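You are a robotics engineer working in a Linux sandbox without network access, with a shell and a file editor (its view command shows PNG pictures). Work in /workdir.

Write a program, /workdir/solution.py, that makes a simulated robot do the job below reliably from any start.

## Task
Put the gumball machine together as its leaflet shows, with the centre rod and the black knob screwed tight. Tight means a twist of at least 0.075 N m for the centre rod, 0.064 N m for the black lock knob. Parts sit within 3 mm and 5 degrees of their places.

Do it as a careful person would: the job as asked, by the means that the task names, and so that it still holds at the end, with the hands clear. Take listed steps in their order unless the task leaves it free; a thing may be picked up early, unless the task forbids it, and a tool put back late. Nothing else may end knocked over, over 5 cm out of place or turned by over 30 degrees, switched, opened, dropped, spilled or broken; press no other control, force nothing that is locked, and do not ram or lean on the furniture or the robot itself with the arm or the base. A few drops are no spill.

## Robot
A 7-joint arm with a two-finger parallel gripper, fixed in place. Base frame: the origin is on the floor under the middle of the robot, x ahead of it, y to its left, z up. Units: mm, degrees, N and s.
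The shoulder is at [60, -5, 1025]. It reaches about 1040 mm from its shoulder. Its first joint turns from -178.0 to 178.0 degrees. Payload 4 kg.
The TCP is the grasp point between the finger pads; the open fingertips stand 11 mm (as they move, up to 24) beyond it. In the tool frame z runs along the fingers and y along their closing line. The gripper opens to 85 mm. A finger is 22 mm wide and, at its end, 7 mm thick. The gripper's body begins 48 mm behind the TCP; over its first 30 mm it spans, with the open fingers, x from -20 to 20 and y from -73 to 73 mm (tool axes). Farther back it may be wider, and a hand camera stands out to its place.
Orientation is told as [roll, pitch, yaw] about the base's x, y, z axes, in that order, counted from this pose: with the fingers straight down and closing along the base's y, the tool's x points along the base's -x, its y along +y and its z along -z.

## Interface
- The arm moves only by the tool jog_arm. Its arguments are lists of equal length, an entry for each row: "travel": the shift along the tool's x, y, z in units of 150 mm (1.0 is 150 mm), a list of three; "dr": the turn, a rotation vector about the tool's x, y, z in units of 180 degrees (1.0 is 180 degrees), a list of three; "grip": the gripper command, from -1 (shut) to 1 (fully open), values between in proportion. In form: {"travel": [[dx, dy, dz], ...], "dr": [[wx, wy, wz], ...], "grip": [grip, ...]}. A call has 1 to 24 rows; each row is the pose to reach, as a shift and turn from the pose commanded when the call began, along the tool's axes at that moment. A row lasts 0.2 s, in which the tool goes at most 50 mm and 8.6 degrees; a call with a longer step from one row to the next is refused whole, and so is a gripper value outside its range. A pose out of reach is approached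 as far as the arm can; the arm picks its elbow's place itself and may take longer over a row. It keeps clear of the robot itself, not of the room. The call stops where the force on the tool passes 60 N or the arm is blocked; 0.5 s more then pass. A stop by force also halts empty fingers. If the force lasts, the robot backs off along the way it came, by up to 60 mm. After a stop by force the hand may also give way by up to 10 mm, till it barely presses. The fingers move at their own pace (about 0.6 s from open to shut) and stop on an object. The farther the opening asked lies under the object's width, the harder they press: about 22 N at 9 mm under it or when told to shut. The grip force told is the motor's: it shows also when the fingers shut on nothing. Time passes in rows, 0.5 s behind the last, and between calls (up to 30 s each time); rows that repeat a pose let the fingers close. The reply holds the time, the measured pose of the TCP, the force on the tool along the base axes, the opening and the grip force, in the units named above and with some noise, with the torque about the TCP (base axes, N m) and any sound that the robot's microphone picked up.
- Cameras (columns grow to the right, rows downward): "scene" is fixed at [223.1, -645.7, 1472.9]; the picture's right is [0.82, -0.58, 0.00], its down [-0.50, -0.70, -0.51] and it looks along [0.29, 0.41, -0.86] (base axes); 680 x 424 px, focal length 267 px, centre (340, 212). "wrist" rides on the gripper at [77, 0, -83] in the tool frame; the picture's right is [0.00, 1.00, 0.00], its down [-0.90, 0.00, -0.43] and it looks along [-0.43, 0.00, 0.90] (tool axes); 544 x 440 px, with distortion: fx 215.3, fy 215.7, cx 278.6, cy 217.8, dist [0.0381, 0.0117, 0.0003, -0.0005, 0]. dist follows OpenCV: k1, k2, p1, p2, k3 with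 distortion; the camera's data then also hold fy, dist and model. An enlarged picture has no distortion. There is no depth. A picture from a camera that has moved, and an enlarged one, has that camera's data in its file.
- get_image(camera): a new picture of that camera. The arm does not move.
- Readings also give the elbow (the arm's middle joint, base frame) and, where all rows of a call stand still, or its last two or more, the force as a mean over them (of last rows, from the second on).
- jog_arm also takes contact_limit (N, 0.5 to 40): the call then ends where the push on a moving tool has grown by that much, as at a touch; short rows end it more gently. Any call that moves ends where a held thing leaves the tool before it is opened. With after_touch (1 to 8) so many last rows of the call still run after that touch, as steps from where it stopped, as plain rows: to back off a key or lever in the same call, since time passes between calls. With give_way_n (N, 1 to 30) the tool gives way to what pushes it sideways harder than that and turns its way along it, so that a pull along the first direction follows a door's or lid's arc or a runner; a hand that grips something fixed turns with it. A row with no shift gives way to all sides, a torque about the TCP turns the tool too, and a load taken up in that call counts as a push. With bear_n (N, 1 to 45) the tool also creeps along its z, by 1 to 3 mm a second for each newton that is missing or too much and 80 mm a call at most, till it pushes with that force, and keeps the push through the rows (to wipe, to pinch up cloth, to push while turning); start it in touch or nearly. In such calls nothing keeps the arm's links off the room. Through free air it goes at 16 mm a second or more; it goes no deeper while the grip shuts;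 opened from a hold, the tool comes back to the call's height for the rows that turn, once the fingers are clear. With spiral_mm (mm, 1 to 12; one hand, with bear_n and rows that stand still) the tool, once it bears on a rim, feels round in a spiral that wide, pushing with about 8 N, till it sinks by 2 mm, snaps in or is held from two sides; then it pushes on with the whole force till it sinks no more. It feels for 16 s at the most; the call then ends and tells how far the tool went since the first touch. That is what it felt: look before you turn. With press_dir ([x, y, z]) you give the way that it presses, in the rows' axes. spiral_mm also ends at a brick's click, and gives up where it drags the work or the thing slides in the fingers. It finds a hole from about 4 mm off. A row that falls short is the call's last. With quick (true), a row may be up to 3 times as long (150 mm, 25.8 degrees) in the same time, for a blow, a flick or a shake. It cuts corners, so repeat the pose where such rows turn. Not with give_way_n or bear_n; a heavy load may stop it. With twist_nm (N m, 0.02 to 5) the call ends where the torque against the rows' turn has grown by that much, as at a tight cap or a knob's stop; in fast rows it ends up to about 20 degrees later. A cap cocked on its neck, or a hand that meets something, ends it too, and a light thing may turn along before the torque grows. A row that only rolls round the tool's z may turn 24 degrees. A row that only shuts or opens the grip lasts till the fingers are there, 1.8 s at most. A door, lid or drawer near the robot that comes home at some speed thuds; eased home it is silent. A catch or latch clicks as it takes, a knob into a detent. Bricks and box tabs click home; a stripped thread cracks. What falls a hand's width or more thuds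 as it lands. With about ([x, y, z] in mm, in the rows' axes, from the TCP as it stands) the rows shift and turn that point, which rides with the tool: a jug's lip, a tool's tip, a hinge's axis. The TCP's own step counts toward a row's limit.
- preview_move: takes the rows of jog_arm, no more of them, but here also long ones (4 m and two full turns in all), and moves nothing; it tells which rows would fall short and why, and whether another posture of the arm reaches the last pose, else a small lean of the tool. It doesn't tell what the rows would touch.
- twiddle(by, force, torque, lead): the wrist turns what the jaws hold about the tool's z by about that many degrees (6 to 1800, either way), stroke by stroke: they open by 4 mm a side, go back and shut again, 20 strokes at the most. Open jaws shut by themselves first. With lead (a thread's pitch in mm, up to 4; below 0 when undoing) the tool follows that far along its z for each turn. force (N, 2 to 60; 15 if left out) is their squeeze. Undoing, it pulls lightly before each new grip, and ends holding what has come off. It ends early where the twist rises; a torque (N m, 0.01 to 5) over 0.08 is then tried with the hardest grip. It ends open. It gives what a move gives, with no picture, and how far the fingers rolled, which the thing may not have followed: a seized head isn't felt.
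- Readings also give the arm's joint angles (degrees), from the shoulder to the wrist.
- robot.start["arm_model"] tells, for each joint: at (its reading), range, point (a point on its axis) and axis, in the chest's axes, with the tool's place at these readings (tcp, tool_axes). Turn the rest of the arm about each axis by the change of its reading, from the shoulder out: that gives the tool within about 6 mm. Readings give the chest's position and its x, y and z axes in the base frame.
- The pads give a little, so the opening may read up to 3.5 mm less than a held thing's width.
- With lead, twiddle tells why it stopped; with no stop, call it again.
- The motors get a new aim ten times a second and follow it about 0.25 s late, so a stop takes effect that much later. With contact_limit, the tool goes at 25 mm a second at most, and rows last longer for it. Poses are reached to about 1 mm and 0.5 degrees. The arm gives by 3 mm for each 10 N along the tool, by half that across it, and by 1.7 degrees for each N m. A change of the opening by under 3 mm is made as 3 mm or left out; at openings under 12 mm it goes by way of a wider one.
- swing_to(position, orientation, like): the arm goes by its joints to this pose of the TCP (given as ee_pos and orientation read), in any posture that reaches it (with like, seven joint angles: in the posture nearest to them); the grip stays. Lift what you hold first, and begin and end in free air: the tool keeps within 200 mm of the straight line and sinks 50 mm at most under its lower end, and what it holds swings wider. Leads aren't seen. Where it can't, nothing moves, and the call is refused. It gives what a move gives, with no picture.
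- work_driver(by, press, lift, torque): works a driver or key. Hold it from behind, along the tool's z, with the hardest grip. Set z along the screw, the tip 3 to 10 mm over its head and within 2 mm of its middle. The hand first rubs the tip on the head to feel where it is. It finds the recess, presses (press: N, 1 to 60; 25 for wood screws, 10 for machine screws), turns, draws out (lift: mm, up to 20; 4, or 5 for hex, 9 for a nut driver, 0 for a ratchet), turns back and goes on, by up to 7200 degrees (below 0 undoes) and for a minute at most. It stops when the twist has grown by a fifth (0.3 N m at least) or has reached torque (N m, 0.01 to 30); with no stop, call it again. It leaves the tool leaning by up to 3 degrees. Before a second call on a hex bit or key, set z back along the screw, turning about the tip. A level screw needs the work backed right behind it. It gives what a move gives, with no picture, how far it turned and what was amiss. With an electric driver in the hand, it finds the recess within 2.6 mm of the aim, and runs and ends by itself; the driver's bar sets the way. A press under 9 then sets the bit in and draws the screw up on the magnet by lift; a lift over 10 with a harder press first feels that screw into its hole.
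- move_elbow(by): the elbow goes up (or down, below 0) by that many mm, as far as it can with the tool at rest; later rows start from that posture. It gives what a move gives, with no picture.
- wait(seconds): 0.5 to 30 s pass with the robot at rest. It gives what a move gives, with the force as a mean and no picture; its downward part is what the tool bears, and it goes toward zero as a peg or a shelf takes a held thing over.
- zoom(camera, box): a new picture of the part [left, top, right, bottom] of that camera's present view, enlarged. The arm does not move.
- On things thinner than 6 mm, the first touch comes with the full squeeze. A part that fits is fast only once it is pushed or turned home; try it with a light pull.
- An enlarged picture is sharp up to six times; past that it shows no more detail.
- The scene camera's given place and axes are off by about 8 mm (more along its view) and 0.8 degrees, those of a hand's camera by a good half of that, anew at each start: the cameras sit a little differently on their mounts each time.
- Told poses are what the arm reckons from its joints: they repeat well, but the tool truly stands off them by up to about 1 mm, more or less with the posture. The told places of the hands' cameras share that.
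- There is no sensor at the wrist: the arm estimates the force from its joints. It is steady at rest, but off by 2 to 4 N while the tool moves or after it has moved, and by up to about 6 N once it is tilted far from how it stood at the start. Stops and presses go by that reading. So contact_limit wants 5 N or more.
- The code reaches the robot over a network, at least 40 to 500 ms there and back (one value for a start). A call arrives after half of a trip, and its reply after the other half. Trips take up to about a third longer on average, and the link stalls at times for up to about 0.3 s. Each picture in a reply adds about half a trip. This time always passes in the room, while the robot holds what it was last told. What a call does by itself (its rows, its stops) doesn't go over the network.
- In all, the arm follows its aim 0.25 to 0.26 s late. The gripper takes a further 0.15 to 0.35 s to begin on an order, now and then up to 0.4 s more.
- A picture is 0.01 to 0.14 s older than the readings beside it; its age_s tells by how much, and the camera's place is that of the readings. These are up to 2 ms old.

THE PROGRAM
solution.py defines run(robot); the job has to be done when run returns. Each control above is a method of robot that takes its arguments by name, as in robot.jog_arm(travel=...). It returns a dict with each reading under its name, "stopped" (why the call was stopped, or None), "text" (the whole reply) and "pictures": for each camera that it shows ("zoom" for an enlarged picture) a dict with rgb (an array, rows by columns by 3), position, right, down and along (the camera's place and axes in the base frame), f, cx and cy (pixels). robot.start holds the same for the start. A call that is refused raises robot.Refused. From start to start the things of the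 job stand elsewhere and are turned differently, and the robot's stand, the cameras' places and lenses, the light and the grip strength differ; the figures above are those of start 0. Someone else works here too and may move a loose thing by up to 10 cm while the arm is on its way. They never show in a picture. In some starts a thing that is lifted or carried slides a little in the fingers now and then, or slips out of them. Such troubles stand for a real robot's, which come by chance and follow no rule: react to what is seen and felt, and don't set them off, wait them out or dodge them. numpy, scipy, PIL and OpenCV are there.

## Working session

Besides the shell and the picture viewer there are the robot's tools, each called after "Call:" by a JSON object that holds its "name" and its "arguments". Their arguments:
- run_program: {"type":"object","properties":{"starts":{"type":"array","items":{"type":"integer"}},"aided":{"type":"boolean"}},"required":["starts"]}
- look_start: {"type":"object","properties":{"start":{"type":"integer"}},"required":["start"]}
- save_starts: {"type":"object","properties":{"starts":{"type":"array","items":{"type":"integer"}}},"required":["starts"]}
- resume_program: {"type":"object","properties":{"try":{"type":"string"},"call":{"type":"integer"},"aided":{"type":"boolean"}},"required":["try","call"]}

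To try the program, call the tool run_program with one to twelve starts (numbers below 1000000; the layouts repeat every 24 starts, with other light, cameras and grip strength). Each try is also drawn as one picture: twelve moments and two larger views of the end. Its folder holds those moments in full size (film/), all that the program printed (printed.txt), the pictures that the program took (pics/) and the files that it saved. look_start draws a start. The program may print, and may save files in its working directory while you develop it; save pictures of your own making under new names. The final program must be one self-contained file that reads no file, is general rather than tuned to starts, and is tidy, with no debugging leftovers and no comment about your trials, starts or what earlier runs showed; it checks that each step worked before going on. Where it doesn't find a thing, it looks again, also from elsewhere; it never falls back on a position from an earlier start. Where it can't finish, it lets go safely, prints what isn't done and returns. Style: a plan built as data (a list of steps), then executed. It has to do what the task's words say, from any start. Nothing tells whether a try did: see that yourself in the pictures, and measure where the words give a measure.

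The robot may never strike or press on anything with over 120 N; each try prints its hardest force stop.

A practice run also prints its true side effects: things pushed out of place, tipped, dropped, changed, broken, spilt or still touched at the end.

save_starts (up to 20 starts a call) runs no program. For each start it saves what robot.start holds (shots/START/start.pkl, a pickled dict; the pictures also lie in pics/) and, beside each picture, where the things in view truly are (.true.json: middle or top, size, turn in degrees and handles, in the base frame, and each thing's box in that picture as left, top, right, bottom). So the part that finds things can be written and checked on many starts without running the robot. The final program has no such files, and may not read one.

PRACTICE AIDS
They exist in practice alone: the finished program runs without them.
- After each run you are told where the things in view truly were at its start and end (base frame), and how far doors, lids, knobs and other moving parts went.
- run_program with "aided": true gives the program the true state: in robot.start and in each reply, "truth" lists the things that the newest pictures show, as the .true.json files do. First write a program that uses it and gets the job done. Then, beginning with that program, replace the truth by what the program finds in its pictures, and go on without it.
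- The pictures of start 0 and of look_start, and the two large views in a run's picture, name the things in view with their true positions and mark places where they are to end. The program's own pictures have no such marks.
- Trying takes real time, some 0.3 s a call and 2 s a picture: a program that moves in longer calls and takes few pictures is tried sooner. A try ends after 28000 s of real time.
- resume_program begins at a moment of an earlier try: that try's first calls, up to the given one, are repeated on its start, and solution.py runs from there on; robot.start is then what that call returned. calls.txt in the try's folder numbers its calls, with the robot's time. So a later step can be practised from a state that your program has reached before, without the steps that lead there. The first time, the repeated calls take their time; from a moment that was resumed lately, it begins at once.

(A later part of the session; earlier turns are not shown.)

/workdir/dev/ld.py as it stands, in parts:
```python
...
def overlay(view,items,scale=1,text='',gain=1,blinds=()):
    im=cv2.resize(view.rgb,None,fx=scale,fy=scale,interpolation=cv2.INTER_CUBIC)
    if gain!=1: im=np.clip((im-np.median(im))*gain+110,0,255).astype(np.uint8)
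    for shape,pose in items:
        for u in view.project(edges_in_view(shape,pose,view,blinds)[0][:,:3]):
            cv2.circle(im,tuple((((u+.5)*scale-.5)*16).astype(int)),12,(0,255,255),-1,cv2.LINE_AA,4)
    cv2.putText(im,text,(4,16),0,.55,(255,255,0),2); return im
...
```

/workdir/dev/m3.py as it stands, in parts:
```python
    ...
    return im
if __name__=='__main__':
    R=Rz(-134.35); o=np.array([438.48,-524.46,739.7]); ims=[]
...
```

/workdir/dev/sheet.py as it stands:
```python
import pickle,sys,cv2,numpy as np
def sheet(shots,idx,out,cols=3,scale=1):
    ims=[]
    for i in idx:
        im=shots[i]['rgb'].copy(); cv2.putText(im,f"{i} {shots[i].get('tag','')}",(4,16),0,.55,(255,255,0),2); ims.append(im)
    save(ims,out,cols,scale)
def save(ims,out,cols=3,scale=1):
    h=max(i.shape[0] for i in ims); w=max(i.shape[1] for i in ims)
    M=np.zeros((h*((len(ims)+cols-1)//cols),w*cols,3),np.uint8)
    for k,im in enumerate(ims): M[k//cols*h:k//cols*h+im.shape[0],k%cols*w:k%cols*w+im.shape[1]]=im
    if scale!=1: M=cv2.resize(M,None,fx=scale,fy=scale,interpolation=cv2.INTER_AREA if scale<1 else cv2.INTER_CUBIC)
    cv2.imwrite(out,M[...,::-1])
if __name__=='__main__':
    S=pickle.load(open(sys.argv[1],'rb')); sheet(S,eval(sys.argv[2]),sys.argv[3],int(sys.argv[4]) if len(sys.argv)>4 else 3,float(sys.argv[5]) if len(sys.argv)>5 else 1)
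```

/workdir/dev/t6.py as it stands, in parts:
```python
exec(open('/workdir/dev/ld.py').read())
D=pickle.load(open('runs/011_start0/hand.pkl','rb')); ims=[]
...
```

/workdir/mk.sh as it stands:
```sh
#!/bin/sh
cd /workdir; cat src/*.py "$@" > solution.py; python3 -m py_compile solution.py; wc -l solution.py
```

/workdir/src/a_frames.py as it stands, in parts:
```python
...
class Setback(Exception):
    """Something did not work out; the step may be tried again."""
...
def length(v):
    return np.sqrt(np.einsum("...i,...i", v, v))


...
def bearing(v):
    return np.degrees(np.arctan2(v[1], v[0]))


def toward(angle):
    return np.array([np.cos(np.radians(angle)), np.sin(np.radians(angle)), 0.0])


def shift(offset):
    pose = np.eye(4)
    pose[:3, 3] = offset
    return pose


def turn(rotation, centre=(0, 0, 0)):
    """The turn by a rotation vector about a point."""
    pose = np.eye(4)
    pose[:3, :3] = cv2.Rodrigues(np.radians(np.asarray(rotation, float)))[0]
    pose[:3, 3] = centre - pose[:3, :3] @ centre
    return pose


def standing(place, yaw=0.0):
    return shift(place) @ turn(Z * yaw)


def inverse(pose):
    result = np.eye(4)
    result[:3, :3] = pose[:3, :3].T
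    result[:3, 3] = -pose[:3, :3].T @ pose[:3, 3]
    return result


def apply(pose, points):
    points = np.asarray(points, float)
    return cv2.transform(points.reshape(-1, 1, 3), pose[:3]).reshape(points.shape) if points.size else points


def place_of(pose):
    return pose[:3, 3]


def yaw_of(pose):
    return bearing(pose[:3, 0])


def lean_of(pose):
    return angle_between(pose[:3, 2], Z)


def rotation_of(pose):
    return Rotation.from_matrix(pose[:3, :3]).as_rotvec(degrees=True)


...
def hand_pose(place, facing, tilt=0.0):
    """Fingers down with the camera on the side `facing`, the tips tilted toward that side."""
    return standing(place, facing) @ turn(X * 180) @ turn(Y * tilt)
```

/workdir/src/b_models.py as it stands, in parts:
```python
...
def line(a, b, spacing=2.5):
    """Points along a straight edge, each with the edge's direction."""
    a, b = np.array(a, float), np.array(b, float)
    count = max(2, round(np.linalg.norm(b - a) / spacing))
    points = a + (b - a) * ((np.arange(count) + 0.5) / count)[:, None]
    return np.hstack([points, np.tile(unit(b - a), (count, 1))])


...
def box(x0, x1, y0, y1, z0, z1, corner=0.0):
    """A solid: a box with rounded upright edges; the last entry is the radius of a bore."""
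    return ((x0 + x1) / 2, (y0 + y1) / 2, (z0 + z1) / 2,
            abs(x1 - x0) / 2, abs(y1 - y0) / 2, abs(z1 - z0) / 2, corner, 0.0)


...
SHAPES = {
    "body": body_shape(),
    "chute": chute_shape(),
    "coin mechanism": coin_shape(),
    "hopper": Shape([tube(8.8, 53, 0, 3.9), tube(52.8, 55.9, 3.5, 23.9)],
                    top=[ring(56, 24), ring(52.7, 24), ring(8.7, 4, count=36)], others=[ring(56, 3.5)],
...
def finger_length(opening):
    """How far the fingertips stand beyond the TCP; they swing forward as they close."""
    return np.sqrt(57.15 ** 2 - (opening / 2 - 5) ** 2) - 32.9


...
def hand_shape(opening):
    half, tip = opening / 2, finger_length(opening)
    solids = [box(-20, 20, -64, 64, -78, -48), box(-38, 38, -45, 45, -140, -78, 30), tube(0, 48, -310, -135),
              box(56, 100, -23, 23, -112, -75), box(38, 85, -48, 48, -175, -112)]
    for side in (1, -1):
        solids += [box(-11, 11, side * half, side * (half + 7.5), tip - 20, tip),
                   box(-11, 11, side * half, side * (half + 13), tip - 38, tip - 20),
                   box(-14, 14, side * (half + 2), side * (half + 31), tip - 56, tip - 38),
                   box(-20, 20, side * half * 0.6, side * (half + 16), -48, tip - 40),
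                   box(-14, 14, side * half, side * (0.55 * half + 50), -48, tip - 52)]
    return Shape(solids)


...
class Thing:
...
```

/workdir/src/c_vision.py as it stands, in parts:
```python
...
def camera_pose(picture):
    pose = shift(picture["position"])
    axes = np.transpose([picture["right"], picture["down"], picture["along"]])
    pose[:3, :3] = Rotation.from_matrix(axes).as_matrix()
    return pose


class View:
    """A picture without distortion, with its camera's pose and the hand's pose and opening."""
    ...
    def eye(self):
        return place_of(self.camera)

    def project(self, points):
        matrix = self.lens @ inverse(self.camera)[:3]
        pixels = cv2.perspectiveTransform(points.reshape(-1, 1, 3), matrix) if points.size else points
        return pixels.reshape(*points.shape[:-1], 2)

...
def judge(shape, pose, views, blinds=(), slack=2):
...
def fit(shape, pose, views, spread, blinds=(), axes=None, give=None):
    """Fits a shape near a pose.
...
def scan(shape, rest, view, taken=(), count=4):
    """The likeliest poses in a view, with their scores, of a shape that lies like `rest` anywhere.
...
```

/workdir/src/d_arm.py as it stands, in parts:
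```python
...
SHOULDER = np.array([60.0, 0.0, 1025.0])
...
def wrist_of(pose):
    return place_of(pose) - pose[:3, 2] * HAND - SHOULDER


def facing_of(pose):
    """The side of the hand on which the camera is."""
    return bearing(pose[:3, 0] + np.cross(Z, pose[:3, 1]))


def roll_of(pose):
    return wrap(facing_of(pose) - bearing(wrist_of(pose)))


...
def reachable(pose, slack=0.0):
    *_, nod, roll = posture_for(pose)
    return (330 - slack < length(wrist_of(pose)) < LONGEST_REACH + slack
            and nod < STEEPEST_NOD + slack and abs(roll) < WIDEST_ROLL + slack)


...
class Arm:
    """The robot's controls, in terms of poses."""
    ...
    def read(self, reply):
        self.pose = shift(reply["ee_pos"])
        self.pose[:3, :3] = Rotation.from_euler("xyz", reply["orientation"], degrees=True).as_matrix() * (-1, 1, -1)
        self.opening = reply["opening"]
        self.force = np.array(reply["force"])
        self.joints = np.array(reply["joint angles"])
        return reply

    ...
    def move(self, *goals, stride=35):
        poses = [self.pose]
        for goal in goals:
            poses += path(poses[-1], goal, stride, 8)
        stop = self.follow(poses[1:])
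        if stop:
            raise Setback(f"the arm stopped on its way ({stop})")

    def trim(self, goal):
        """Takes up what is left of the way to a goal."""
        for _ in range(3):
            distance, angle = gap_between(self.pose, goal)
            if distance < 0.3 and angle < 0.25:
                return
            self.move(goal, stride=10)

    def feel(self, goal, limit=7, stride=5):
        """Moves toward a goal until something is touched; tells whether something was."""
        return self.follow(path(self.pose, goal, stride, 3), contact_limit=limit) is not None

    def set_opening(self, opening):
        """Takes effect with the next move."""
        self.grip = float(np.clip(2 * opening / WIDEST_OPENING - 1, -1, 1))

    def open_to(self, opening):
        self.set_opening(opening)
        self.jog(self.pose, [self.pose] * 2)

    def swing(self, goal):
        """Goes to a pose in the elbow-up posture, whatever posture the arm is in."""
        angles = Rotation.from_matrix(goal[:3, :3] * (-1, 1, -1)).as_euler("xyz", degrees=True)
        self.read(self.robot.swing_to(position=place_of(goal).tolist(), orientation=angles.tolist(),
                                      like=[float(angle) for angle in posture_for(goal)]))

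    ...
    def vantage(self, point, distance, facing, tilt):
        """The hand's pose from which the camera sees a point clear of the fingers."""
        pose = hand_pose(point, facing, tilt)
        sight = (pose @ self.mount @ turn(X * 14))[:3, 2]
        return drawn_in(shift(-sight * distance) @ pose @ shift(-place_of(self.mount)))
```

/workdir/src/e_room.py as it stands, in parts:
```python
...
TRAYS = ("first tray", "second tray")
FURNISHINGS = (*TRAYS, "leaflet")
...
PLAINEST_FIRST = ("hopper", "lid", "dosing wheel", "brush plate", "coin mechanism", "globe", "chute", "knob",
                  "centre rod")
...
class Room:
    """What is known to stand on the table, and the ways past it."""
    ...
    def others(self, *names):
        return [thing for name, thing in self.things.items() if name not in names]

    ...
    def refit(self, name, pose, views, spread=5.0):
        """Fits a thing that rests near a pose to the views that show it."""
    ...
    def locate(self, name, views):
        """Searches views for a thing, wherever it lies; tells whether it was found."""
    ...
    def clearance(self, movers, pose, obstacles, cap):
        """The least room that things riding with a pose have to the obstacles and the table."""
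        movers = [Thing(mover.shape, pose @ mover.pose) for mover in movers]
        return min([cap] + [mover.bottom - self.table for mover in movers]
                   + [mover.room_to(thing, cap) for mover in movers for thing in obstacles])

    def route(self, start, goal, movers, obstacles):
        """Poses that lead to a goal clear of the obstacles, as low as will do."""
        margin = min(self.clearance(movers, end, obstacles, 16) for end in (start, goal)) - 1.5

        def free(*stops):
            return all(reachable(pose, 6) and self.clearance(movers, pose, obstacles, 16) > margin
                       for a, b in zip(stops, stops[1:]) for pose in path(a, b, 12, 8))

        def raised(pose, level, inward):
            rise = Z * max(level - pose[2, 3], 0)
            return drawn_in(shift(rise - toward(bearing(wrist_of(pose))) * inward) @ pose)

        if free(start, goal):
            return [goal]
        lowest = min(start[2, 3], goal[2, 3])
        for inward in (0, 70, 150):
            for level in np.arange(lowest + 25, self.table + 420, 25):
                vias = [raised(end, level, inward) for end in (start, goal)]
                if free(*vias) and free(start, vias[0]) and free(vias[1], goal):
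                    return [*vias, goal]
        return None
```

View /workdir/tmp/a.png

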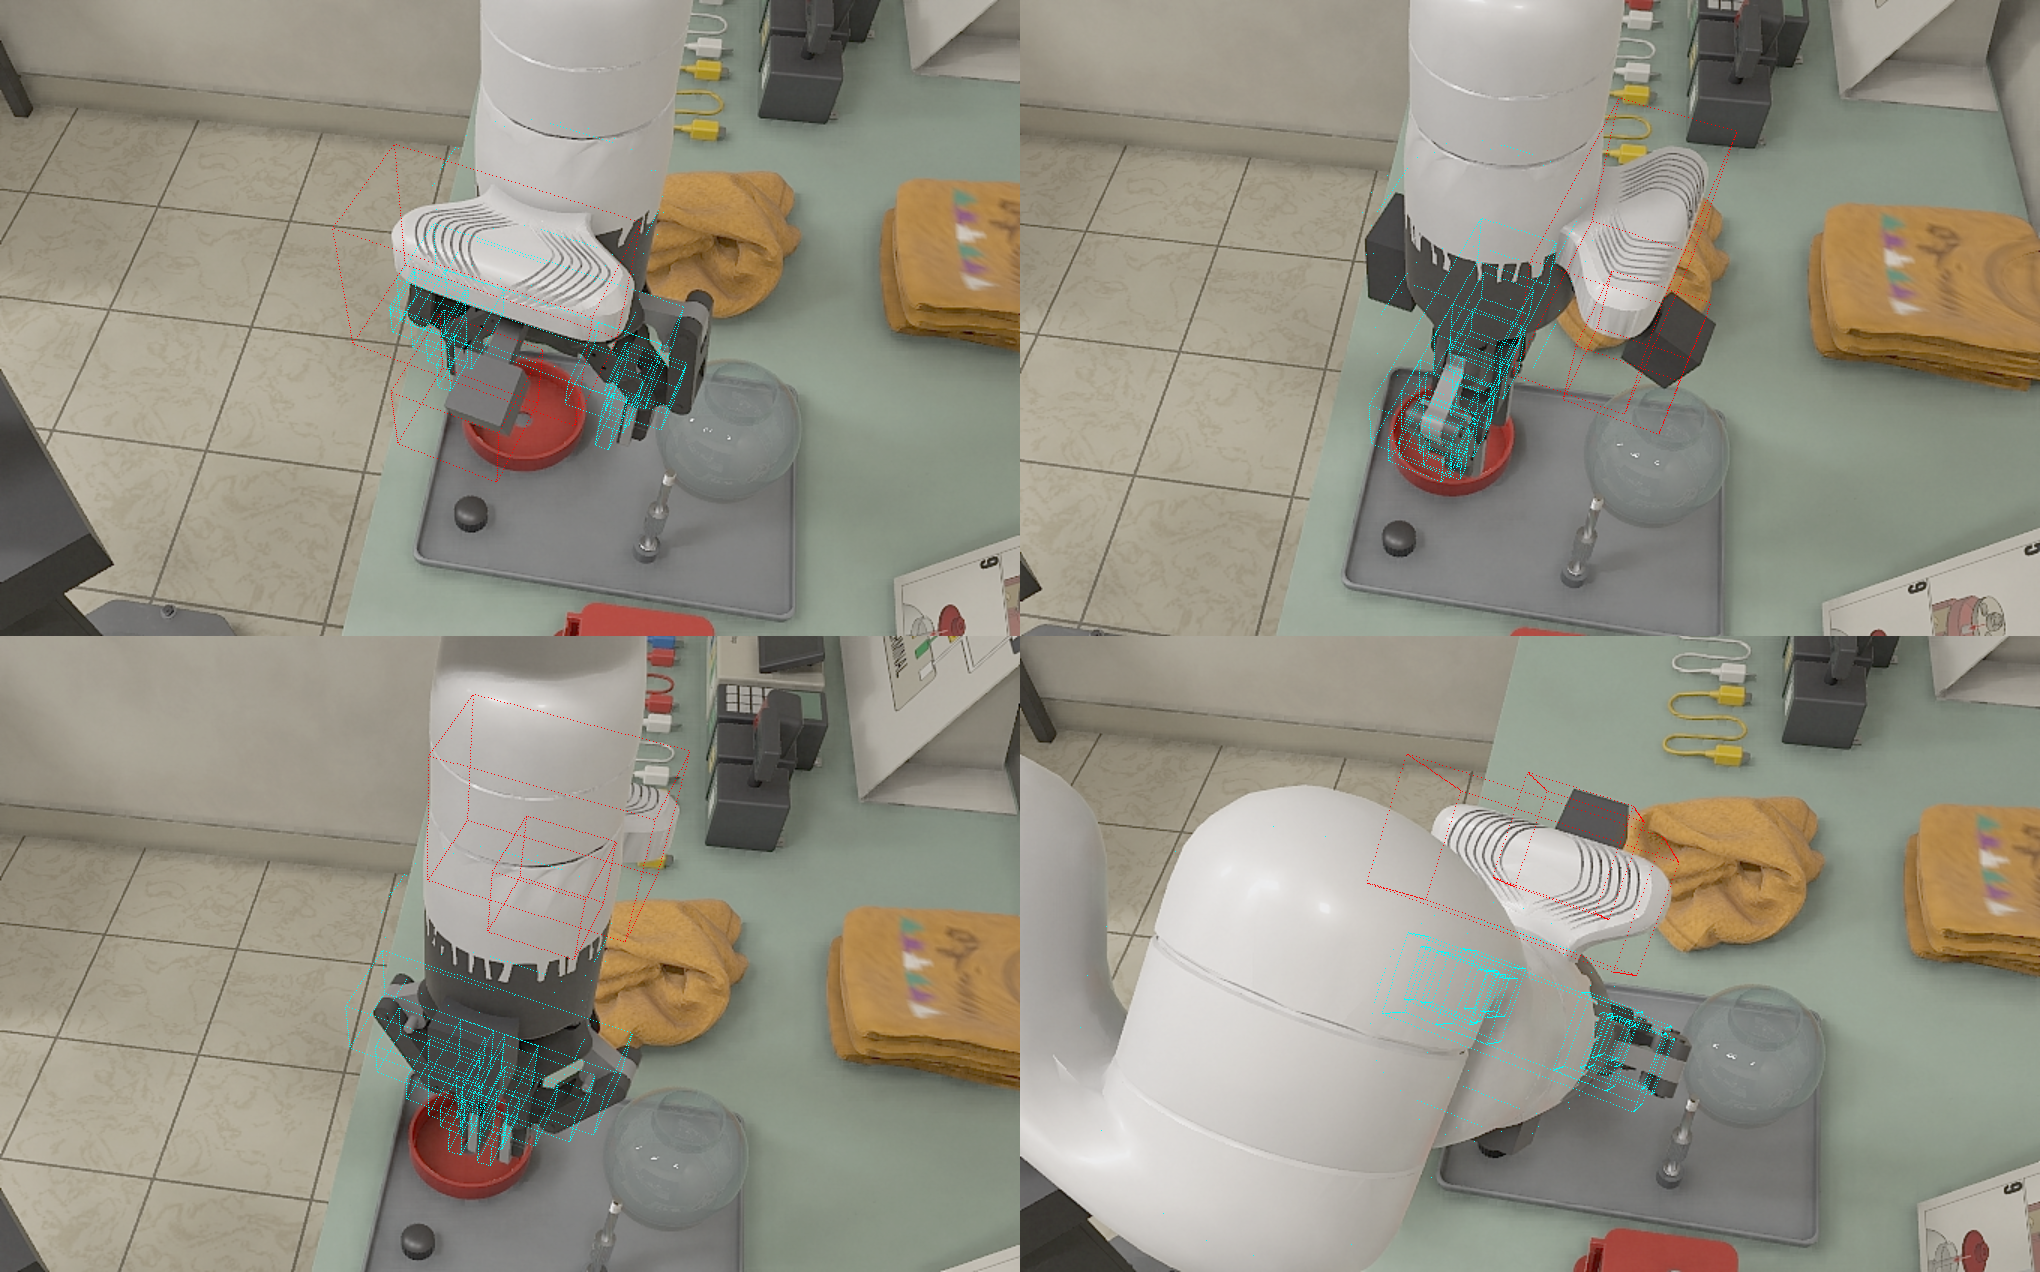

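```bash
cd /workdir && python3 - <<'E'
s=open('src/b_models.py').read()
s=s.replace('''              box(56, 100, -23, 23, -112, -75), box(38, 85, -48, 48, -175, -112)]''','''              box(60, 103, -19, 19, -116, -76), box(38, 85, -48, 48, -175, -112), box(-68, -38, -22, 22, -175, -115)]''')
open('src/b_models.py','w').write(s)
s=open('src/a_frames.py').read()
s=s.replace('''def standing(place, yaw=0.0):''','''def raised(pose, height):
    return shift(Z * height) @ pose


def standing(place, yaw=0.0):''')
open('src/a_frames.py','w').write(s)
s=open('src/e_room.py').read()
s=s.replace('''        def raised(pose, level, inward):''','''        def via(pose, level, inward):''').replace("vias = [raised(end, level, inward)","vias = [via(end, level, inward)")
open('src/e_room.py','w').write(s)
E
cat > src/e_takes.py <<'E'
# ---------------------------------------------------------------------------------- grasps

HOVER = 22


@dataclass(eq=False)
class Grasp:
    hand: np.ndarray        # the hand's pose in the part's frame
    width: float            # of the part between the pads
    opening: float          # of the fingers as they come and go
    drawback: float         # how much less sure it is than the best
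    seats: bool = True      # whether the fingers fit beside the part in its seat


def pinch(point, facing, tilt, width, spare, drawback=0.0, seats=True):
    """The grasp over a point that reaches down to that point's level."""
    aside = np.clip(tilt / 2, -5, 5)
    tips = np.array(point) + Z * (11 - abs(aside)) * abs(np.sin(np.radians(tilt)))
    hand = hand_pose(tips, facing, tilt) @ shift((aside, 0, -finger_length(width)))
    return Grasp(hand, width, width + 2 * spare, drawback, seats)


def round_grasps(width, level, tilts, spare=7):
    return [pinch(Z * level, facing, tilt, width, spare, tilt / 10) for tilt in tilts for facing in range(0, 360, 15)]


def front_grasps(width, levels, height):
    """By what stands out in front of the face plate, or, just to move the part, by the plate's top."""
    return ([pinch((0, -11 - 16 * np.cos(np.radians(tilt)), level), 90, tilt, width, 5, abs(tilt - 25) / 10 + rank)
             for rank, level in enumerate(levels) for tilt in (25, 20, 30)]
            + [pinch((0, -2, height - 12), facing, tilt, 3.6, 7, 2 + abs(tilt) / 10, seats=False)
               for facing in (0, 180) for tilt in (0, 15, -15)])


GRASPS = {
    "body": round_grasps(16, 100, [0]),
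    "chute": front_grasps(32.6, (4, 8), 35),
    "coin mechanism": front_grasps(8.8, (9, 15), 47),
    "hopper": [pinch(toward(facing + side) * 54.2 + Z * 8, facing, tilt, 4, 7, tilt / 10)
               for tilt in (0, 15) for facing in range(0, 360, 15) for side in (90, -90)],
    "dosing wheel": round_grasps(30, 11.5, (0, 8, 15, 22, 30)),
    "brush plate": round_grasps(41, 4.7, (0, 8, 15, 22)),
    "centre rod": round_grasps(16, 59, [0]),
    "globe": round_grasps(58, 98, (0, 6, 12, 18)),
    "lid": round_grasps(26, 17, (0, 8, 15, 22)),
    "knob": round_grasps(29, 2.5, [0], spare=5),
}


def rise_of(name, grasp):
    """How far over a grasp the hand waits, with the fingertips clear of the part."""
    return SHAPES[name].high[2] - apply(grasp.hand, Z * finger_length(grasp.width))[2] + HOVER


def awkwardness(pose):
    return (roll_of(pose) / 120) ** 2 + (max(length(wrist_of(pose)) - 690, 0) / 25) ** 2


E
cat > src/f_job.py <<'E'
# ------------------------------------------------------------------------------------- job

@dataclass
class Step:
    part: str
    onto: str               # the thing by which its seat is sighted
    seat: tuple             # its place in the body's frame
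    entry: float            # the height over that place at which it meets the machine
    twist: float = 0.0      # N m, for a part that is screwed on


PLAN = [
    Step("chute", "body", (0, -48.6, 12), 82.5),
    Step("coin mechanism", "body", (0, -48.6, 47), 47.5),
    Step("hopper", "body", (0, 0, 94), 35),
    Step("dosing wheel", "body", (0, 0, 98), 31),
    Step("brush plate", "body", (0, 0, 108), 21),
    Step("centre rod", "body", (0, 0, 119), 10, twist=0.075),
    Step("globe", "hopper", (0, 0, 110.6), 135),
    Step("lid", "centre rod", (0, 0, 206.5), 39.5),
    Step("knob", "centre rod", (0, 0, 232.5), 13.5, twist=0.064),
]


class Job:
    def __init__(self, robot):
        self.robot = robot
        self.arm = Arm(robot)
        self.room = Room()
        self.load = None
        self.machine = ["body"]

    def movers(self):
        hand = Thing(hand_shape(round(self.arm.opening)), np.eye(4))
        return [hand] if self.load is None else [hand, self.load]

    def travel(self, *goals):
        """Goes to the first of some poses that can be reached without touching anything."""
        movers, obstacles = self.movers(), self.room.others()
        for goal in goals:
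            if reachable(goal) and self.room.clearance(movers, goal, obstacles, 16) > 3:
                route = self.room.route(self.arm.pose, goal, movers, obstacles)
                if route:
                    return self.arm.move(*route, stride=40 if self.load is None else 25)
        raise Setback("no free way was found")

    def look(self, point, width, distance, aside=0, tilt=8):
        """Takes the camera over a point and pictures its surroundings."""
        outward = bearing(point - SHOULDER)
        self.travel(*(self.arm.vantage(point, distance + farther, outward + aside, tilt)
                      for farther in (0, 30, 60, 100, 150)))
        return self.arm.view(point, width)

    def find_body(self):
        shape, arm = SHAPES["body"], self.arm
        scene = self.robot.start["pictures"]["scene"]
        guess = scan(shape, shift(Z * self.room.table), View(scene, camera_pose(scene)))[0][1]
        outward = bearing(place_of(guess) - SHOULDER)
        arm.swing(hand_pose(SHOULDER + toward(outward) * 450 + Z * 50, outward))
        view = self.look(apply(guess, Z * 94), 330, 300)
        found = max((fit(shape, pose, [view], (10, 10, 30, 0, 0, 6)) for _, pose in scan(shape, guess, view)),
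                    key=lambda found: found.support)
        self.room.things["body"] = Thing(shape, found.pose)

    def calibrate(self):
        body, arm = self.room.things["body"], self.arm
        views = [self.look(apply(body.pose, Z * 100), 150, distance, aside, tilt) for distance, aside, tilt in
                 ((200, 0, 0), (200, -95, 0), (210, -55, 35), (230, 0, 30), (210, 55, 35), (200, 95, 0))]
        poses = [fit(body.shape, body.pose, [view], (12, 12, 12, 0, 0, 4), give=(0, 0, 0, 1, 1, 0)).pose for view in views]
        scores = [sum(judge(body.shape, pose @ turn(Z * yaw), [view]).support for pose, view in zip(poses, views)) for yaw in (0, 90, 180, 270)]
        poses = [pose @ turn(Z * 90 * np.argmax(scores)) for pose in poses]
        poses[0] = standing(place_of(poses[0]), yaw_of(poses[0]))
        for _ in range(2):
            arm.mount, body.pose, error = calibrate(body.shape, poses, views, arm.mount)
            fits = [fit(body.shape, body.pose, [view], (1.5, 1.5, 1.5, 0, 0, 1)) for view in views]
            poses = [found.pose for found in fits]
        self.room.table = body.pose[2, 3]

    def survey(self):
        room = self.room
        centre = place_of(room.things["body"].pose)
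        outward = bearing(centre - SHOULDER)
        wide = [self.look(centre + toward(outward) * out, 2000, 420, tilt=tilt) for out, tilt in ((60, 28), (-60, 12))]
        for name in FURNISHINGS:
            room.locate(name, wide)
        trays = [room.things[name] for name in TRAYS if name in room.things]
        along = trays[0].pose[:3, 1]
        spots = [tray.middle + along * step for tray in trays for step in (-75, 75)]
        middle = np.mean(spots, 0)
        spots += [middle + along * step for step in (-130, 130)]
        spots.sort(key=lambda spot: bearing(spot - SHOULDER))
        views = [self.look(spot, 320, 330) for spot in spots]
        for name in PLAINEST_FIRST:
            room.locate(name, views)
        for name in TRAYS:
            room.things[name].pose = room.refit(name, room.things[name].pose, views, 2).pose

    def seat_of(self, step, spin=0.0):
        things = self.room.things
        pose = things["body"].pose @ standing(step.seat, spin)
        if step.onto != "body":
            mark = things[step.onto]
            pose[:2, 3] = apply(mark.pose, Z * mark.shape.high[2])[:2]
        return pose

    def room_for(self, grasp, pose, rise, obstacles):
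        """The least room that the open hand has on its way up from a part's pose."""
        hand = [Thing(hand_shape(round(grasp.opening)), grasp.hand)]
        return min(self.room.clearance(hand, raised(pose, height), obstacles, 8) for height in np.linspace(0, rise, 4))

    def choose(self, step):
        part = self.room.things[step.part]
        period = part.shape.period or 15
        options = []
        for grasp in GRASPS[step.part]:
            taken = [raised(part.pose @ grasp.hand, height) for height in (0, rise_of(step.part, grasp))]
            for spin in range(0, 360, period) if grasp.seats and all(map(reachable, taken)) else ():
                given = [raised(self.seat_of(step, spin) @ grasp.hand, height) for height in (0, step.entry + 10)]
                if all(map(reachable, given)):
                    options.append((grasp.drawback + sum(map(awkwardness, taken + given)) / 2, spin, grasp))
        best = None
        for cost, spin, grasp in sorted(options, key=lambda option: option[0]):
            if best and cost > best[0]:
                break
            room = min(self.room_for(grasp, part.pose, rise_of(step.part, grasp), self.room.others(step.part, *TRAYS)),
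                       self.room_for(grasp, self.seat_of(step, spin), step.entry, self.room.others(step.part, *self.machine)))
            if room > 1.5 and (best is None or cost + (8 - room) / 2 < best[0]):
                best = cost + (8 - room) / 2, spin, grasp
        if best is None:
            raise Setback("no grasp")
        return best[1:]

    def sight(self, name, view, spread=4):
        thing = self.room.things[name]
        found = self.room.refit(name, thing.pose, [view], spread)
        log("sight", name, found, thing.pose, view)
        if found.support < thing.shape.faint:
            raise Setback(f"the {name} is not where it was")
        thing.pose = found.pose

    def pick(self, name, grasp):
        arm, part = self.arm, self.room.things[name]
        rise = rise_of(name, grasp)
        arm.set_opening(grasp.opening)
        self.travel(raised(part.pose @ grasp.hand, rise))
        self.sight(name, arm.view(part.middle, 2.2 * part.shape.radius + 20))
        goal = part.pose @ grasp.hand
        arm.move(raised(goal, rise - HOVER + 8))
        arm.trim(raised(goal, rise - HOVER + 8))
        if arm.feel(goal, stride=3):
            say("touched", arm.pose[2, 3] - goal[2, 3], arm.force)
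        arm.open_to(0)
        say("closed", arm.opening, grasp.width, "off", place_of(arm.pose) - place_of(goal))
        self.load = Thing(part.shape, inverse(arm.pose) @ part.pose)
        del self.room.things[name]
        arm.move(raised(arm.pose, 30), stride=6)
        self.check_load()

    def check_load(self, view=None):
        arm, load = self.arm, self.load
        view = view or arm.view(apply(arm.pose, load.middle), 2.2 * load.shape.radius + 20)
        found = fit(load.shape, arm.pose @ load.pose, [view], (4, 1.5, 4, 2, 6, 3), axes=arm.pose @ shift(Z * 18))
        log("held", "", found, arm.pose @ load.pose, view, load.shape)
        load.pose = inverse(arm.pose) @ found.pose

    def mate(self, step, spin, grasp):
        arm, room = self.arm, self.room

        def over(height):
            return raised(self.seat_of(step, spin) @ inverse(self.load.pose), height)

        back = -toward(facing_of(over(0))) * (self.load.shape.high[0] + 10) * (step.part != "globe")
        self.travel(shift(back) @ over(step.entry + 12), over(step.entry + 12))
        mark = room.things[step.onto]
        view = arm.view(apply(mark.pose, Z * mark.shape.high[2]), 150)
        blinds = [(thing.shape, thing.pose, 0.0) for thing in room.others(step.onto, "globe", *FURNISHINGS)]
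        if step.part != "globe":
            blinds.append((self.load.shape, arm.pose @ self.load.pose, 1.0))
        found = fit(mark.shape, mark.pose, [view], (3, 3, 0, 0, 0, 2 * bool(mark.shape.period)), blinds)
        log("mark", step.onto, found, mark.pose, view, blinds=blinds)
        mark.pose = found.pose
        arm.move(over(step.entry + 10), stride=15)
        self.check_load()
        arm.move(over(step.entry + 3), stride=5)
        arm.trim(over(step.entry + 3))
        for height, stride in ((step.entry - 5, 1.2), (4, 4), (-1.5, 1.2)):
            if arm.feel(over(height), stride=stride):
                break
        say("down to", arm.pose[2, 3] - over(0)[2, 3], "force", arm.force)
        self.check_load()
        say("part at", place_of(inverse(room.things["body"].pose) @ arm.pose @ self.load.pose))

    def release(self, name, grasp, rise):
        arm = self.arm
        self.room.things[name] = Thing(self.load.shape, arm.pose @ self.load.pose)
        self.load = None
        arm.open_to(grasp.opening)
        arm.move(raised(arm.pose, rise), stride=12)

    def assemble(self, step):
        part = self.room.things[step.part]
        self.sight(step.part, self.look(part.middle, 2.2 * part.shape.radius + 40, 230))
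        spin, grasp = self.choose(step)
        say("grasp", spin, "roll", roll_of(part.pose @ grasp.hand), "tilt", 180 - lean_of(grasp.hand))
        self.pick(step.part, grasp)
        self.mate(step, spin, grasp)
        self.release(step.part, grasp, rise_of(step.part, grasp))
        self.machine.append(step.part)
        part = self.room.things[step.part]
        self.sight(step.part, self.arm.view(part.middle, 2.2 * part.shape.radius + 20), 2)
        say("rests at", place_of(inverse(self.room.things["body"].pose) @ part.pose))


def run(robot):
    job = Job(robot)
    job.find_body()
    job.calibrate()
    job.survey()
    for step in PLAN[:5]:
        say("==", step.part)
        job.assemble(step)
E
cat > dev/tail.py <<'E'


import pickle, time, traceback
np.set_printoptions(suppress=True, precision=1, linewidth=170)
_LOG, _STATE, _CALLS = [], {}, [0]
def say(*a):
    print(f"[{_CALLS[0]}]", *[round(float(x), 1) if isinstance(x, (float, np.floating)) else x for x in a])
def log(kind, name, found, before, view, shape=None, blinds=()):
    shape = shape or SHAPES[name]
    c = shape.centre
    say(kind, name[:5], f"sup {found.support:.2f} seen {found.seen:.2f} d", apply(found.pose, c) - apply(before, c), "rot", rotation_of(found.pose @ inverse(before)))
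    key = [k for k, s in SHAPES.items() if s is shape][0]
    _LOG.append(dict(call=_CALLS[0], kind=kind, name=key, pose=found.pose, before=before, rgb=view.rgb, lens=view.lens, camera=view.camera, tool=view.tool, opening=view.opening,
                     blinds=[([k for k, s in SHAPES.items() if s is b[0]][0], b[1], b[2]) for b in blinds]))
class _Counted:
    def __init__(self, robot): self._r = robot; self.start = robot.start; self.Refused = robot.Refused
    def __getattr__(self, k):
        f = getattr(self._r, k)
        def call(**kw):
            _CALLS[0] += 1
            r = f(**kw)
            if r.get("stopped") and "contact_limit" not in kw: say("STOP", k, r["stopped"])
            if r.get("sound") or "sound" in r["text"] or "heard" in r["text"]: say("SOUND", [l for l in r["text"].split("\n") if "sound" in l or "heard" in l])
            return r
        return call
_run = run
def run(robot):
    t = time.time()
    try:
        _run(_Counted(robot))
    except Exception:
        traceback.print_exc(file=__import__('sys').stdout)
    pickle.dump(dict(log=_LOG, **_STATE), open('log.pkl', 'wb'))
    print('real', round(time.time() - t), 'cpu', round(time.process_time()), 'MB', __import__('resource').getrusage(0).ru_maxrss // 1024)
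E
cat > dev/show.py <<'E'
exec(open('/workdir/dev/ld.py').read())
def loadlog(run):
    L=pickle.load(open(f'/workdir/runs/{run}/log.pkl','rb'))['log']
    for e in L:
        K=e['lens']; e['view']=View(dict(rgb=e['rgb'],f=K[0,0],fy=K[1,1],cx=K[0,2]+.5,cy=K[1,2]+.5),e['camera'],e['tool'],e['opening'])
        e['blinds']=[(SHAPES[k],p,m) for k,p,m in e['blinds']]
    return L
if __name__=='__main__' and len(sys.argv)>2:
    L=loadlog(sys.argv[1]); a=[int(x) for x in sys.argv[2].replace('-',',').split(',')]
    sel=[e for e in L if (a[0]<=e['call']<=a[1] if '-' in sys.argv[2] else e['call'] in a)]
    save([overlay(e['view'],[(SHAPES[e['name']],e['pose'])],text=f"{e['call']} {e['kind']} {e['name']}",blinds=e['blinds']) for e in sel],'tmp/a.png',int(sys.argv[3]) if len(sys.argv)>3 else 3)
E
./mk.sh dev/tail.py
```

```text
1275 solution.py
```

Call:
{"name": "run_program", "arguments": {"starts": [2]}}

```text
start 2: the program ran to its end; ended at 111 s after 57 calls; force stops 0; side effects: none; picture: runs/012_start2/film.png
truly, at the start (base frame, mm): red machine body middle [376.0, -442.0, 804.0], turned -139.0 degrees; gumball chute middle [211.0, -476.0, 761.0], turned -137.0 degrees; coin mechanism middle [270.0, -538.0, 767.0], turned -137.0 degrees; red hopper middle [482.0, -206.0, 756.0], turned -133.0 degrees; white dosing wheel middle [235.0, -676.0, 755.0], turned -137.0 degrees; silver brush plate middle [149.0, -578.0, 751.0], turned -137.0 degrees; clear globe middle [611.0, -329.0, 796.0], turned -137.0 degrees; red globe lid middle [327.0, -584.0, 757.0], turned -34.0 degrees; centre rod middle [494.0, -374.0, 812.0], turned -133.0 degrees; black lock knob middle [369.0, -275.0, 753.0], turned 29.0 degrees; grey parts tray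 middle [238.0, -604.0, 748.0], turned -137.0 degrees; coin middle [-335.0, -573.0, 821.0], turned -9.0 degrees; coin middle [-361.0, -529.0, 823.0], turned 153.0 degrees
truly, at the end (base frame, mm): red machine body middle [376.0, -442.0, 804.0], turned -139.0 degrees; gumball chute middle [295.0, -374.0, 757.0], turned -67.0 degrees; coin mechanism middle [269.0, -538.0, 767.0], turned -137.0 degrees; red hopper middle [482.0, -206.0, 756.0], turned -133.0 degrees; white dosing wheel middle [235.0, -676.0, 755.0], turned -137.0 degrees; silver brush plate middle [149.0, -578.0, 751.0], turned -137.0 degrees; clear globe middle [611.0, -329.0, 796.0], turned -137.0 degrees; red globe lid middle [327.0, -584.0, 757.0], turned -34.0 degrees; centre rod middle [494.0, -374.0, 812.0], turned -133.0 degrees; black lock knob middle [369.0, -275.0, 753.0], turned 29.0 degrees; grey parts tray middle [520.0, -295.0, 749.0], turned -133.0 degrees; grey parts tray middle [238.0, -604.0, 748.0], turned -137.0 degrees; gumball machine leaflet middle [541.0, -720.0, 873.0], turned -136.0 degrees
[31] == chute
[33] sight chute sup 0.85 seen 1.00 d [ 0.5  0.6 -0.4] rot [ 0.1 -0.1  0.1]
[33] grasp 0 roll 35.4 tilt 25.0
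[35] sight chute sup 0.80 seen 1.00 d [-0.2  1.4 -5.6] rot [ 1.7  1.4 -0.1]
[41] closed 34.1 32.6 off [ 0.  -0.5  0.8]
[43] held  sup 0.76 seen 0.95 d [-0.3  1.3 -2.1] rot [ 3.4  0.9 -0.7]
[45] mark body sup 0.64 seen 0.74 d [-0.1  0.3  0. ] rot [ 0.   0.  -0.1]
[47] held  sup 0.78 seen 0.95 d [-0.   0.2 -1.1] rot [-2.3  2.6  0.5]
[53] down to 73.9 force [-2.1  1.8 -2.2]
[54] held  sup 0.77 seen 0.96 d [-1.4 -1.5  1.5] rot [ 1.6 -1.9 -0.5]
[54] part at [  1.3 -47.8  87.6]
[57] sight chute sup 0.30 seen 0.98 d [-0.6 -0.3 -7. ] rot [ 1.1 -1.3  0.5]
Traceback (most recent call last):
  File "solution.py", line 1271, in run
    _run(_Counted(robot))
    ~~~~^^^^^^^^^^^^^^^^^
  File "solution.py", line 1241, in run
    job.assemble(step)
    ~~~~~~~~~~~~^^^^^^
  File "solution.py", line 1230, in assemble
    self.sight(step.part, self.arm.view(part.middle, 2.2 * part.shape.radius + 20), 2)
    ~~~~~~~~~~^^^^^^^^^^^^^^^^^^^^^^^^^^^^^^^^^^^^^^^^^^^^^^^^^^^^^^^^^^^^^^^^^^^^^^^^
  File "solution.py", line 1158, in sight
    raise Setback(f"the {name} is not where it was")
<run_path>.Setback: the chute is not where it was
real 131 cpu 26 MB 238
```

```bash
cd /workdir && python3 dev/show.py 012_start2 33-54
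```

```text
(no output)
```

View /workdir/tmp/a.png

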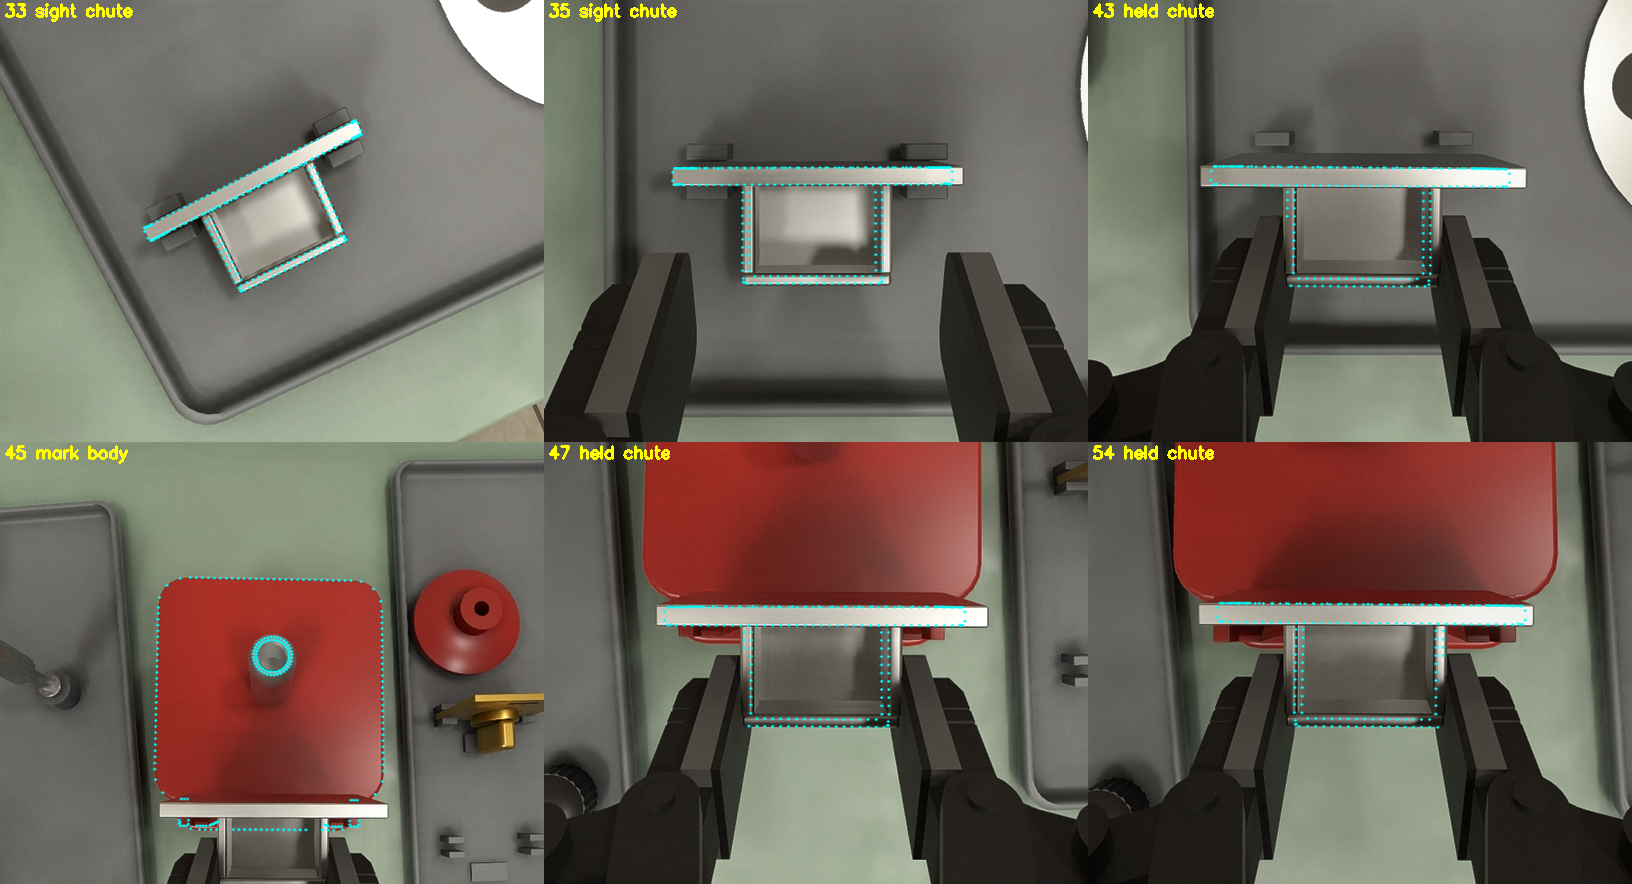

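```bash
cd /workdir && cat dev/dim.py | head -40; cat > dev/t7.py <<'E'
exec(open('/workdir/dev/show.py').read().split("if __name__")[0])
L=loadlog('012_start2'); e={x['call']:x for x in L}
P=e[33]['pose']; print(P, lean_of(P))
P=standing([*P[:2,3],744],yaw_of(P))
v=e[35]['view']; ims=[]
for z in (35,19.7):
    g=np.mgrid[6:-32:-1/12,-35:35:1/12]; pts=np.dstack([g[1],g[0],np.full(g[0].shape,z)])
    im=cv2.remap(v.rgb,v.project(apply(P,pts)).astype(np.float32),None,cv2.INTER_CUBIC)
    for x in range(-35,35): cv2.line(im,((x+35)*12,0),((x+35)*12,14 if x%5==0 else 6),(0,255,255))
    for y in range(-32,7): cv2.line(im,(0,(6-y)*12),(14 if y%5==0 else 6,(6-y)*12),(0,255,255))
    ims.append(im)
    gray=im.astype(float).mean(2)
    def peaks(p,co):
        d=np.gradient(p); i=[k for k in range(2,len(d)-2) if abs(d[k])>=abs(d[k-1]) and abs(d[k])>abs(d[k+1]) and abs(d[k])>2]
        return [(round(co(k),2),int(d[k])) for k in i]
    if z==35:
        print('x',peaks(gray[90:102].mean(0),lambda k:k/12-35)); print('y',peaks(gray[:,150:160].mean(1),lambda k:6-k/12)); print('y',peaks(gray[:,400:440].mean(1),lambda k:6-k/12))
    else:
        print('x',peaks(gray[230:260].mean(0),lambda k:k/12-35)); print('y',peaks(gray[:,400:440].mean(1),lambda k:6-k/12))
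print(apply(inverse(P),v.eye))
save(ims,'tmp/a.png',2)
E
python3 dev/t7.py
```

```text
# dimension fitting on top of the final vision code
from scipy.optimize import least_squares
def dimfit(views, model, par, free, reaches=(8,6,4,3,2,2), verbose=True):
    """model(par, view index, eye) -> edges in the base frame"""
    par=dict(par)
    for reach in reaches:
        marks=[]
        for i,v in enumerate(views):
            e=model(par,i,v.eye); px,n=v.trace(e); ok=v.shows(px); off,w=v.offsets(np.clip(px,-50,700),n,reach)
            marks.append((px+n*off[:,None],n,np.sqrt(w)*ok))
        def res(x):
            p=dict(par); p.update(zip(free,x))
            return np.concatenate([((v.project(model(p,i,v.eye)[:,:3])-m[0])*m[1]).sum(1)*m[2] for i,(v,m) in enumerate(zip(views,marks))])
        o=least_squares(res,[par[k] for k in free],loss='cauchy',f_scale=max(.4,reach/6),max_nfev=15)
        par.update(zip(free,o.x))
    if verbose: print({k:round(float(par[k]),2) for k in free},'med',np.median(abs(o.fun[o.fun!=0])).round(2))
    return par
def dimdraw(views,model,par,out,cols=2,gain=1,scale=1):
    ims=[]
    for i,v in enumerate(views):
        im=cv2.resize(v.rgb,None,fx=scale,fy=scale,interpolation=cv2.INTER_CUBIC)
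        if gain!=1: im=np.clip((im-np.median(im))*gain+110,0,255).astype(np.uint8)
        for u in v.project(model(par,i,v.eye)[:,:3]):
            if abs(u).max()<3000: cv2.circle(im,tuple((((u+.5)*scale-.5)*16).astype(int)),12,(0,255,255),-1,cv2.LINE_AA,4)
        ims.append(im)
    save(ims,out,cols)
def pillar(r,z0,z1,eye,n=12):
    d=np.linalg.norm(eye[:2]); s=r/d; side=unit(np.cross(Z,eye)); out=[]
    for sg in (1,-1):
        o=r*(sg*side*np.sqrt(1-s*s)+np.cross(side,Z)*s)
        zz=np.linspace(z0,z1,n); out.append(np.c_[o+zz[:,None]*Z,np.tile(Z,(n,1))])
    return np.vstack(out)
def ball(r,z,eye):
    return Shape([tube(0,1,0,1)],ball=(r,z)).outlines(eye[None])[0]
[[  -0.73    0.69    0.01  221.11]
 [  -0.69   -0.73    0.   -485.52]
 [   0.01   -0.      1.    744.66]
 [   0.      0.      0.      1.  ]] 0.3556132821262594
x [(-34.42, -4), (-29.67, 23), (29.5, 8), (29.92, -43), (30.25, 14)]
y [(5.5, -5), (1.92, -2), (1.42, -5), (0.83, 10), (0.58, -2), (-0.25, 13), (-0.58, 15), (-0.83, -3), (-3.42, -3), (-3.67, 26), (-3.92, -45), (-4.33, 3), (-6.33, 2), (-6.75, -4)]
y [(5.42, -2), (0.92, -6), (0.0, -6), (-0.33, 25), (-0.92, -2), (-3.5, 7), (-3.83, -25), (-4.17, 24), (-5.08, 3), (-5.25, 2), (-5.5, 2), (-15.42, -3), (-15.58, -3), (-15.83, -3), (-16.0, -3), (-16.25, -3), (-16.42, -3), (-16.58, -2), (-16.83, -2), (-20.42, 9), (-21.83, 6), (-22.08, -30), (-22.33, 12), (-22.58, 14), (-22.83, 22), (-23.33, -3), (-23.67, -2), (-23.92, 12), (-24.33, -41), (-24.75, 13), (-25.0, -2)]
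x [(-16.92, 12), (-16.58, 6), (-16.33, 15), (-15.17, -5), (-14.92, 26), (-14.58, -33), (-14.0, 18), (-13.42, -3), (-13.0, 11), (-12.58, -2), (9.0, -2), (9.25, -2), (9.42, -2), (9.75, -2), (9.92, -2), (10.17, -2), (10.33, -3), (10.58, -3), (10.83, -4), (11.08, -4), (11.25, -4), (11.5, -3), (13.08, -5), (14.08, -5), (14.75, 19), (15.25, 14), (15.5, -2), (16.08, 5), (16.58, -28), (17.0, -4), (17.33, 2)]
y [(5.42, -2), (0.42, -5), (-0.58, -5), (-0.92, 23), (-1.58, -2), (-4.42, 6), (-4.83, -23), (-5.17, 23), (-6.0, 2), (-6.17, 2), (-6.42, 2), (-6.58, 2), (-17.5, -3), (-17.75, -3), (-18.0, -3), (-18.17, -3), (-18.42, -3), (-18.67, -3), (-18.83, -2), (-23.08, 8), (-24.58, 6), (-24.92, -27), (-25.17, 12), (-25.42, 12), (-25.75, 20), (-26.25, -2), (-26.67, -2), (-26.92, 11), (-27.33, -37), (-27.83, 12)]
[ -1.61   5.59 185.27]
```

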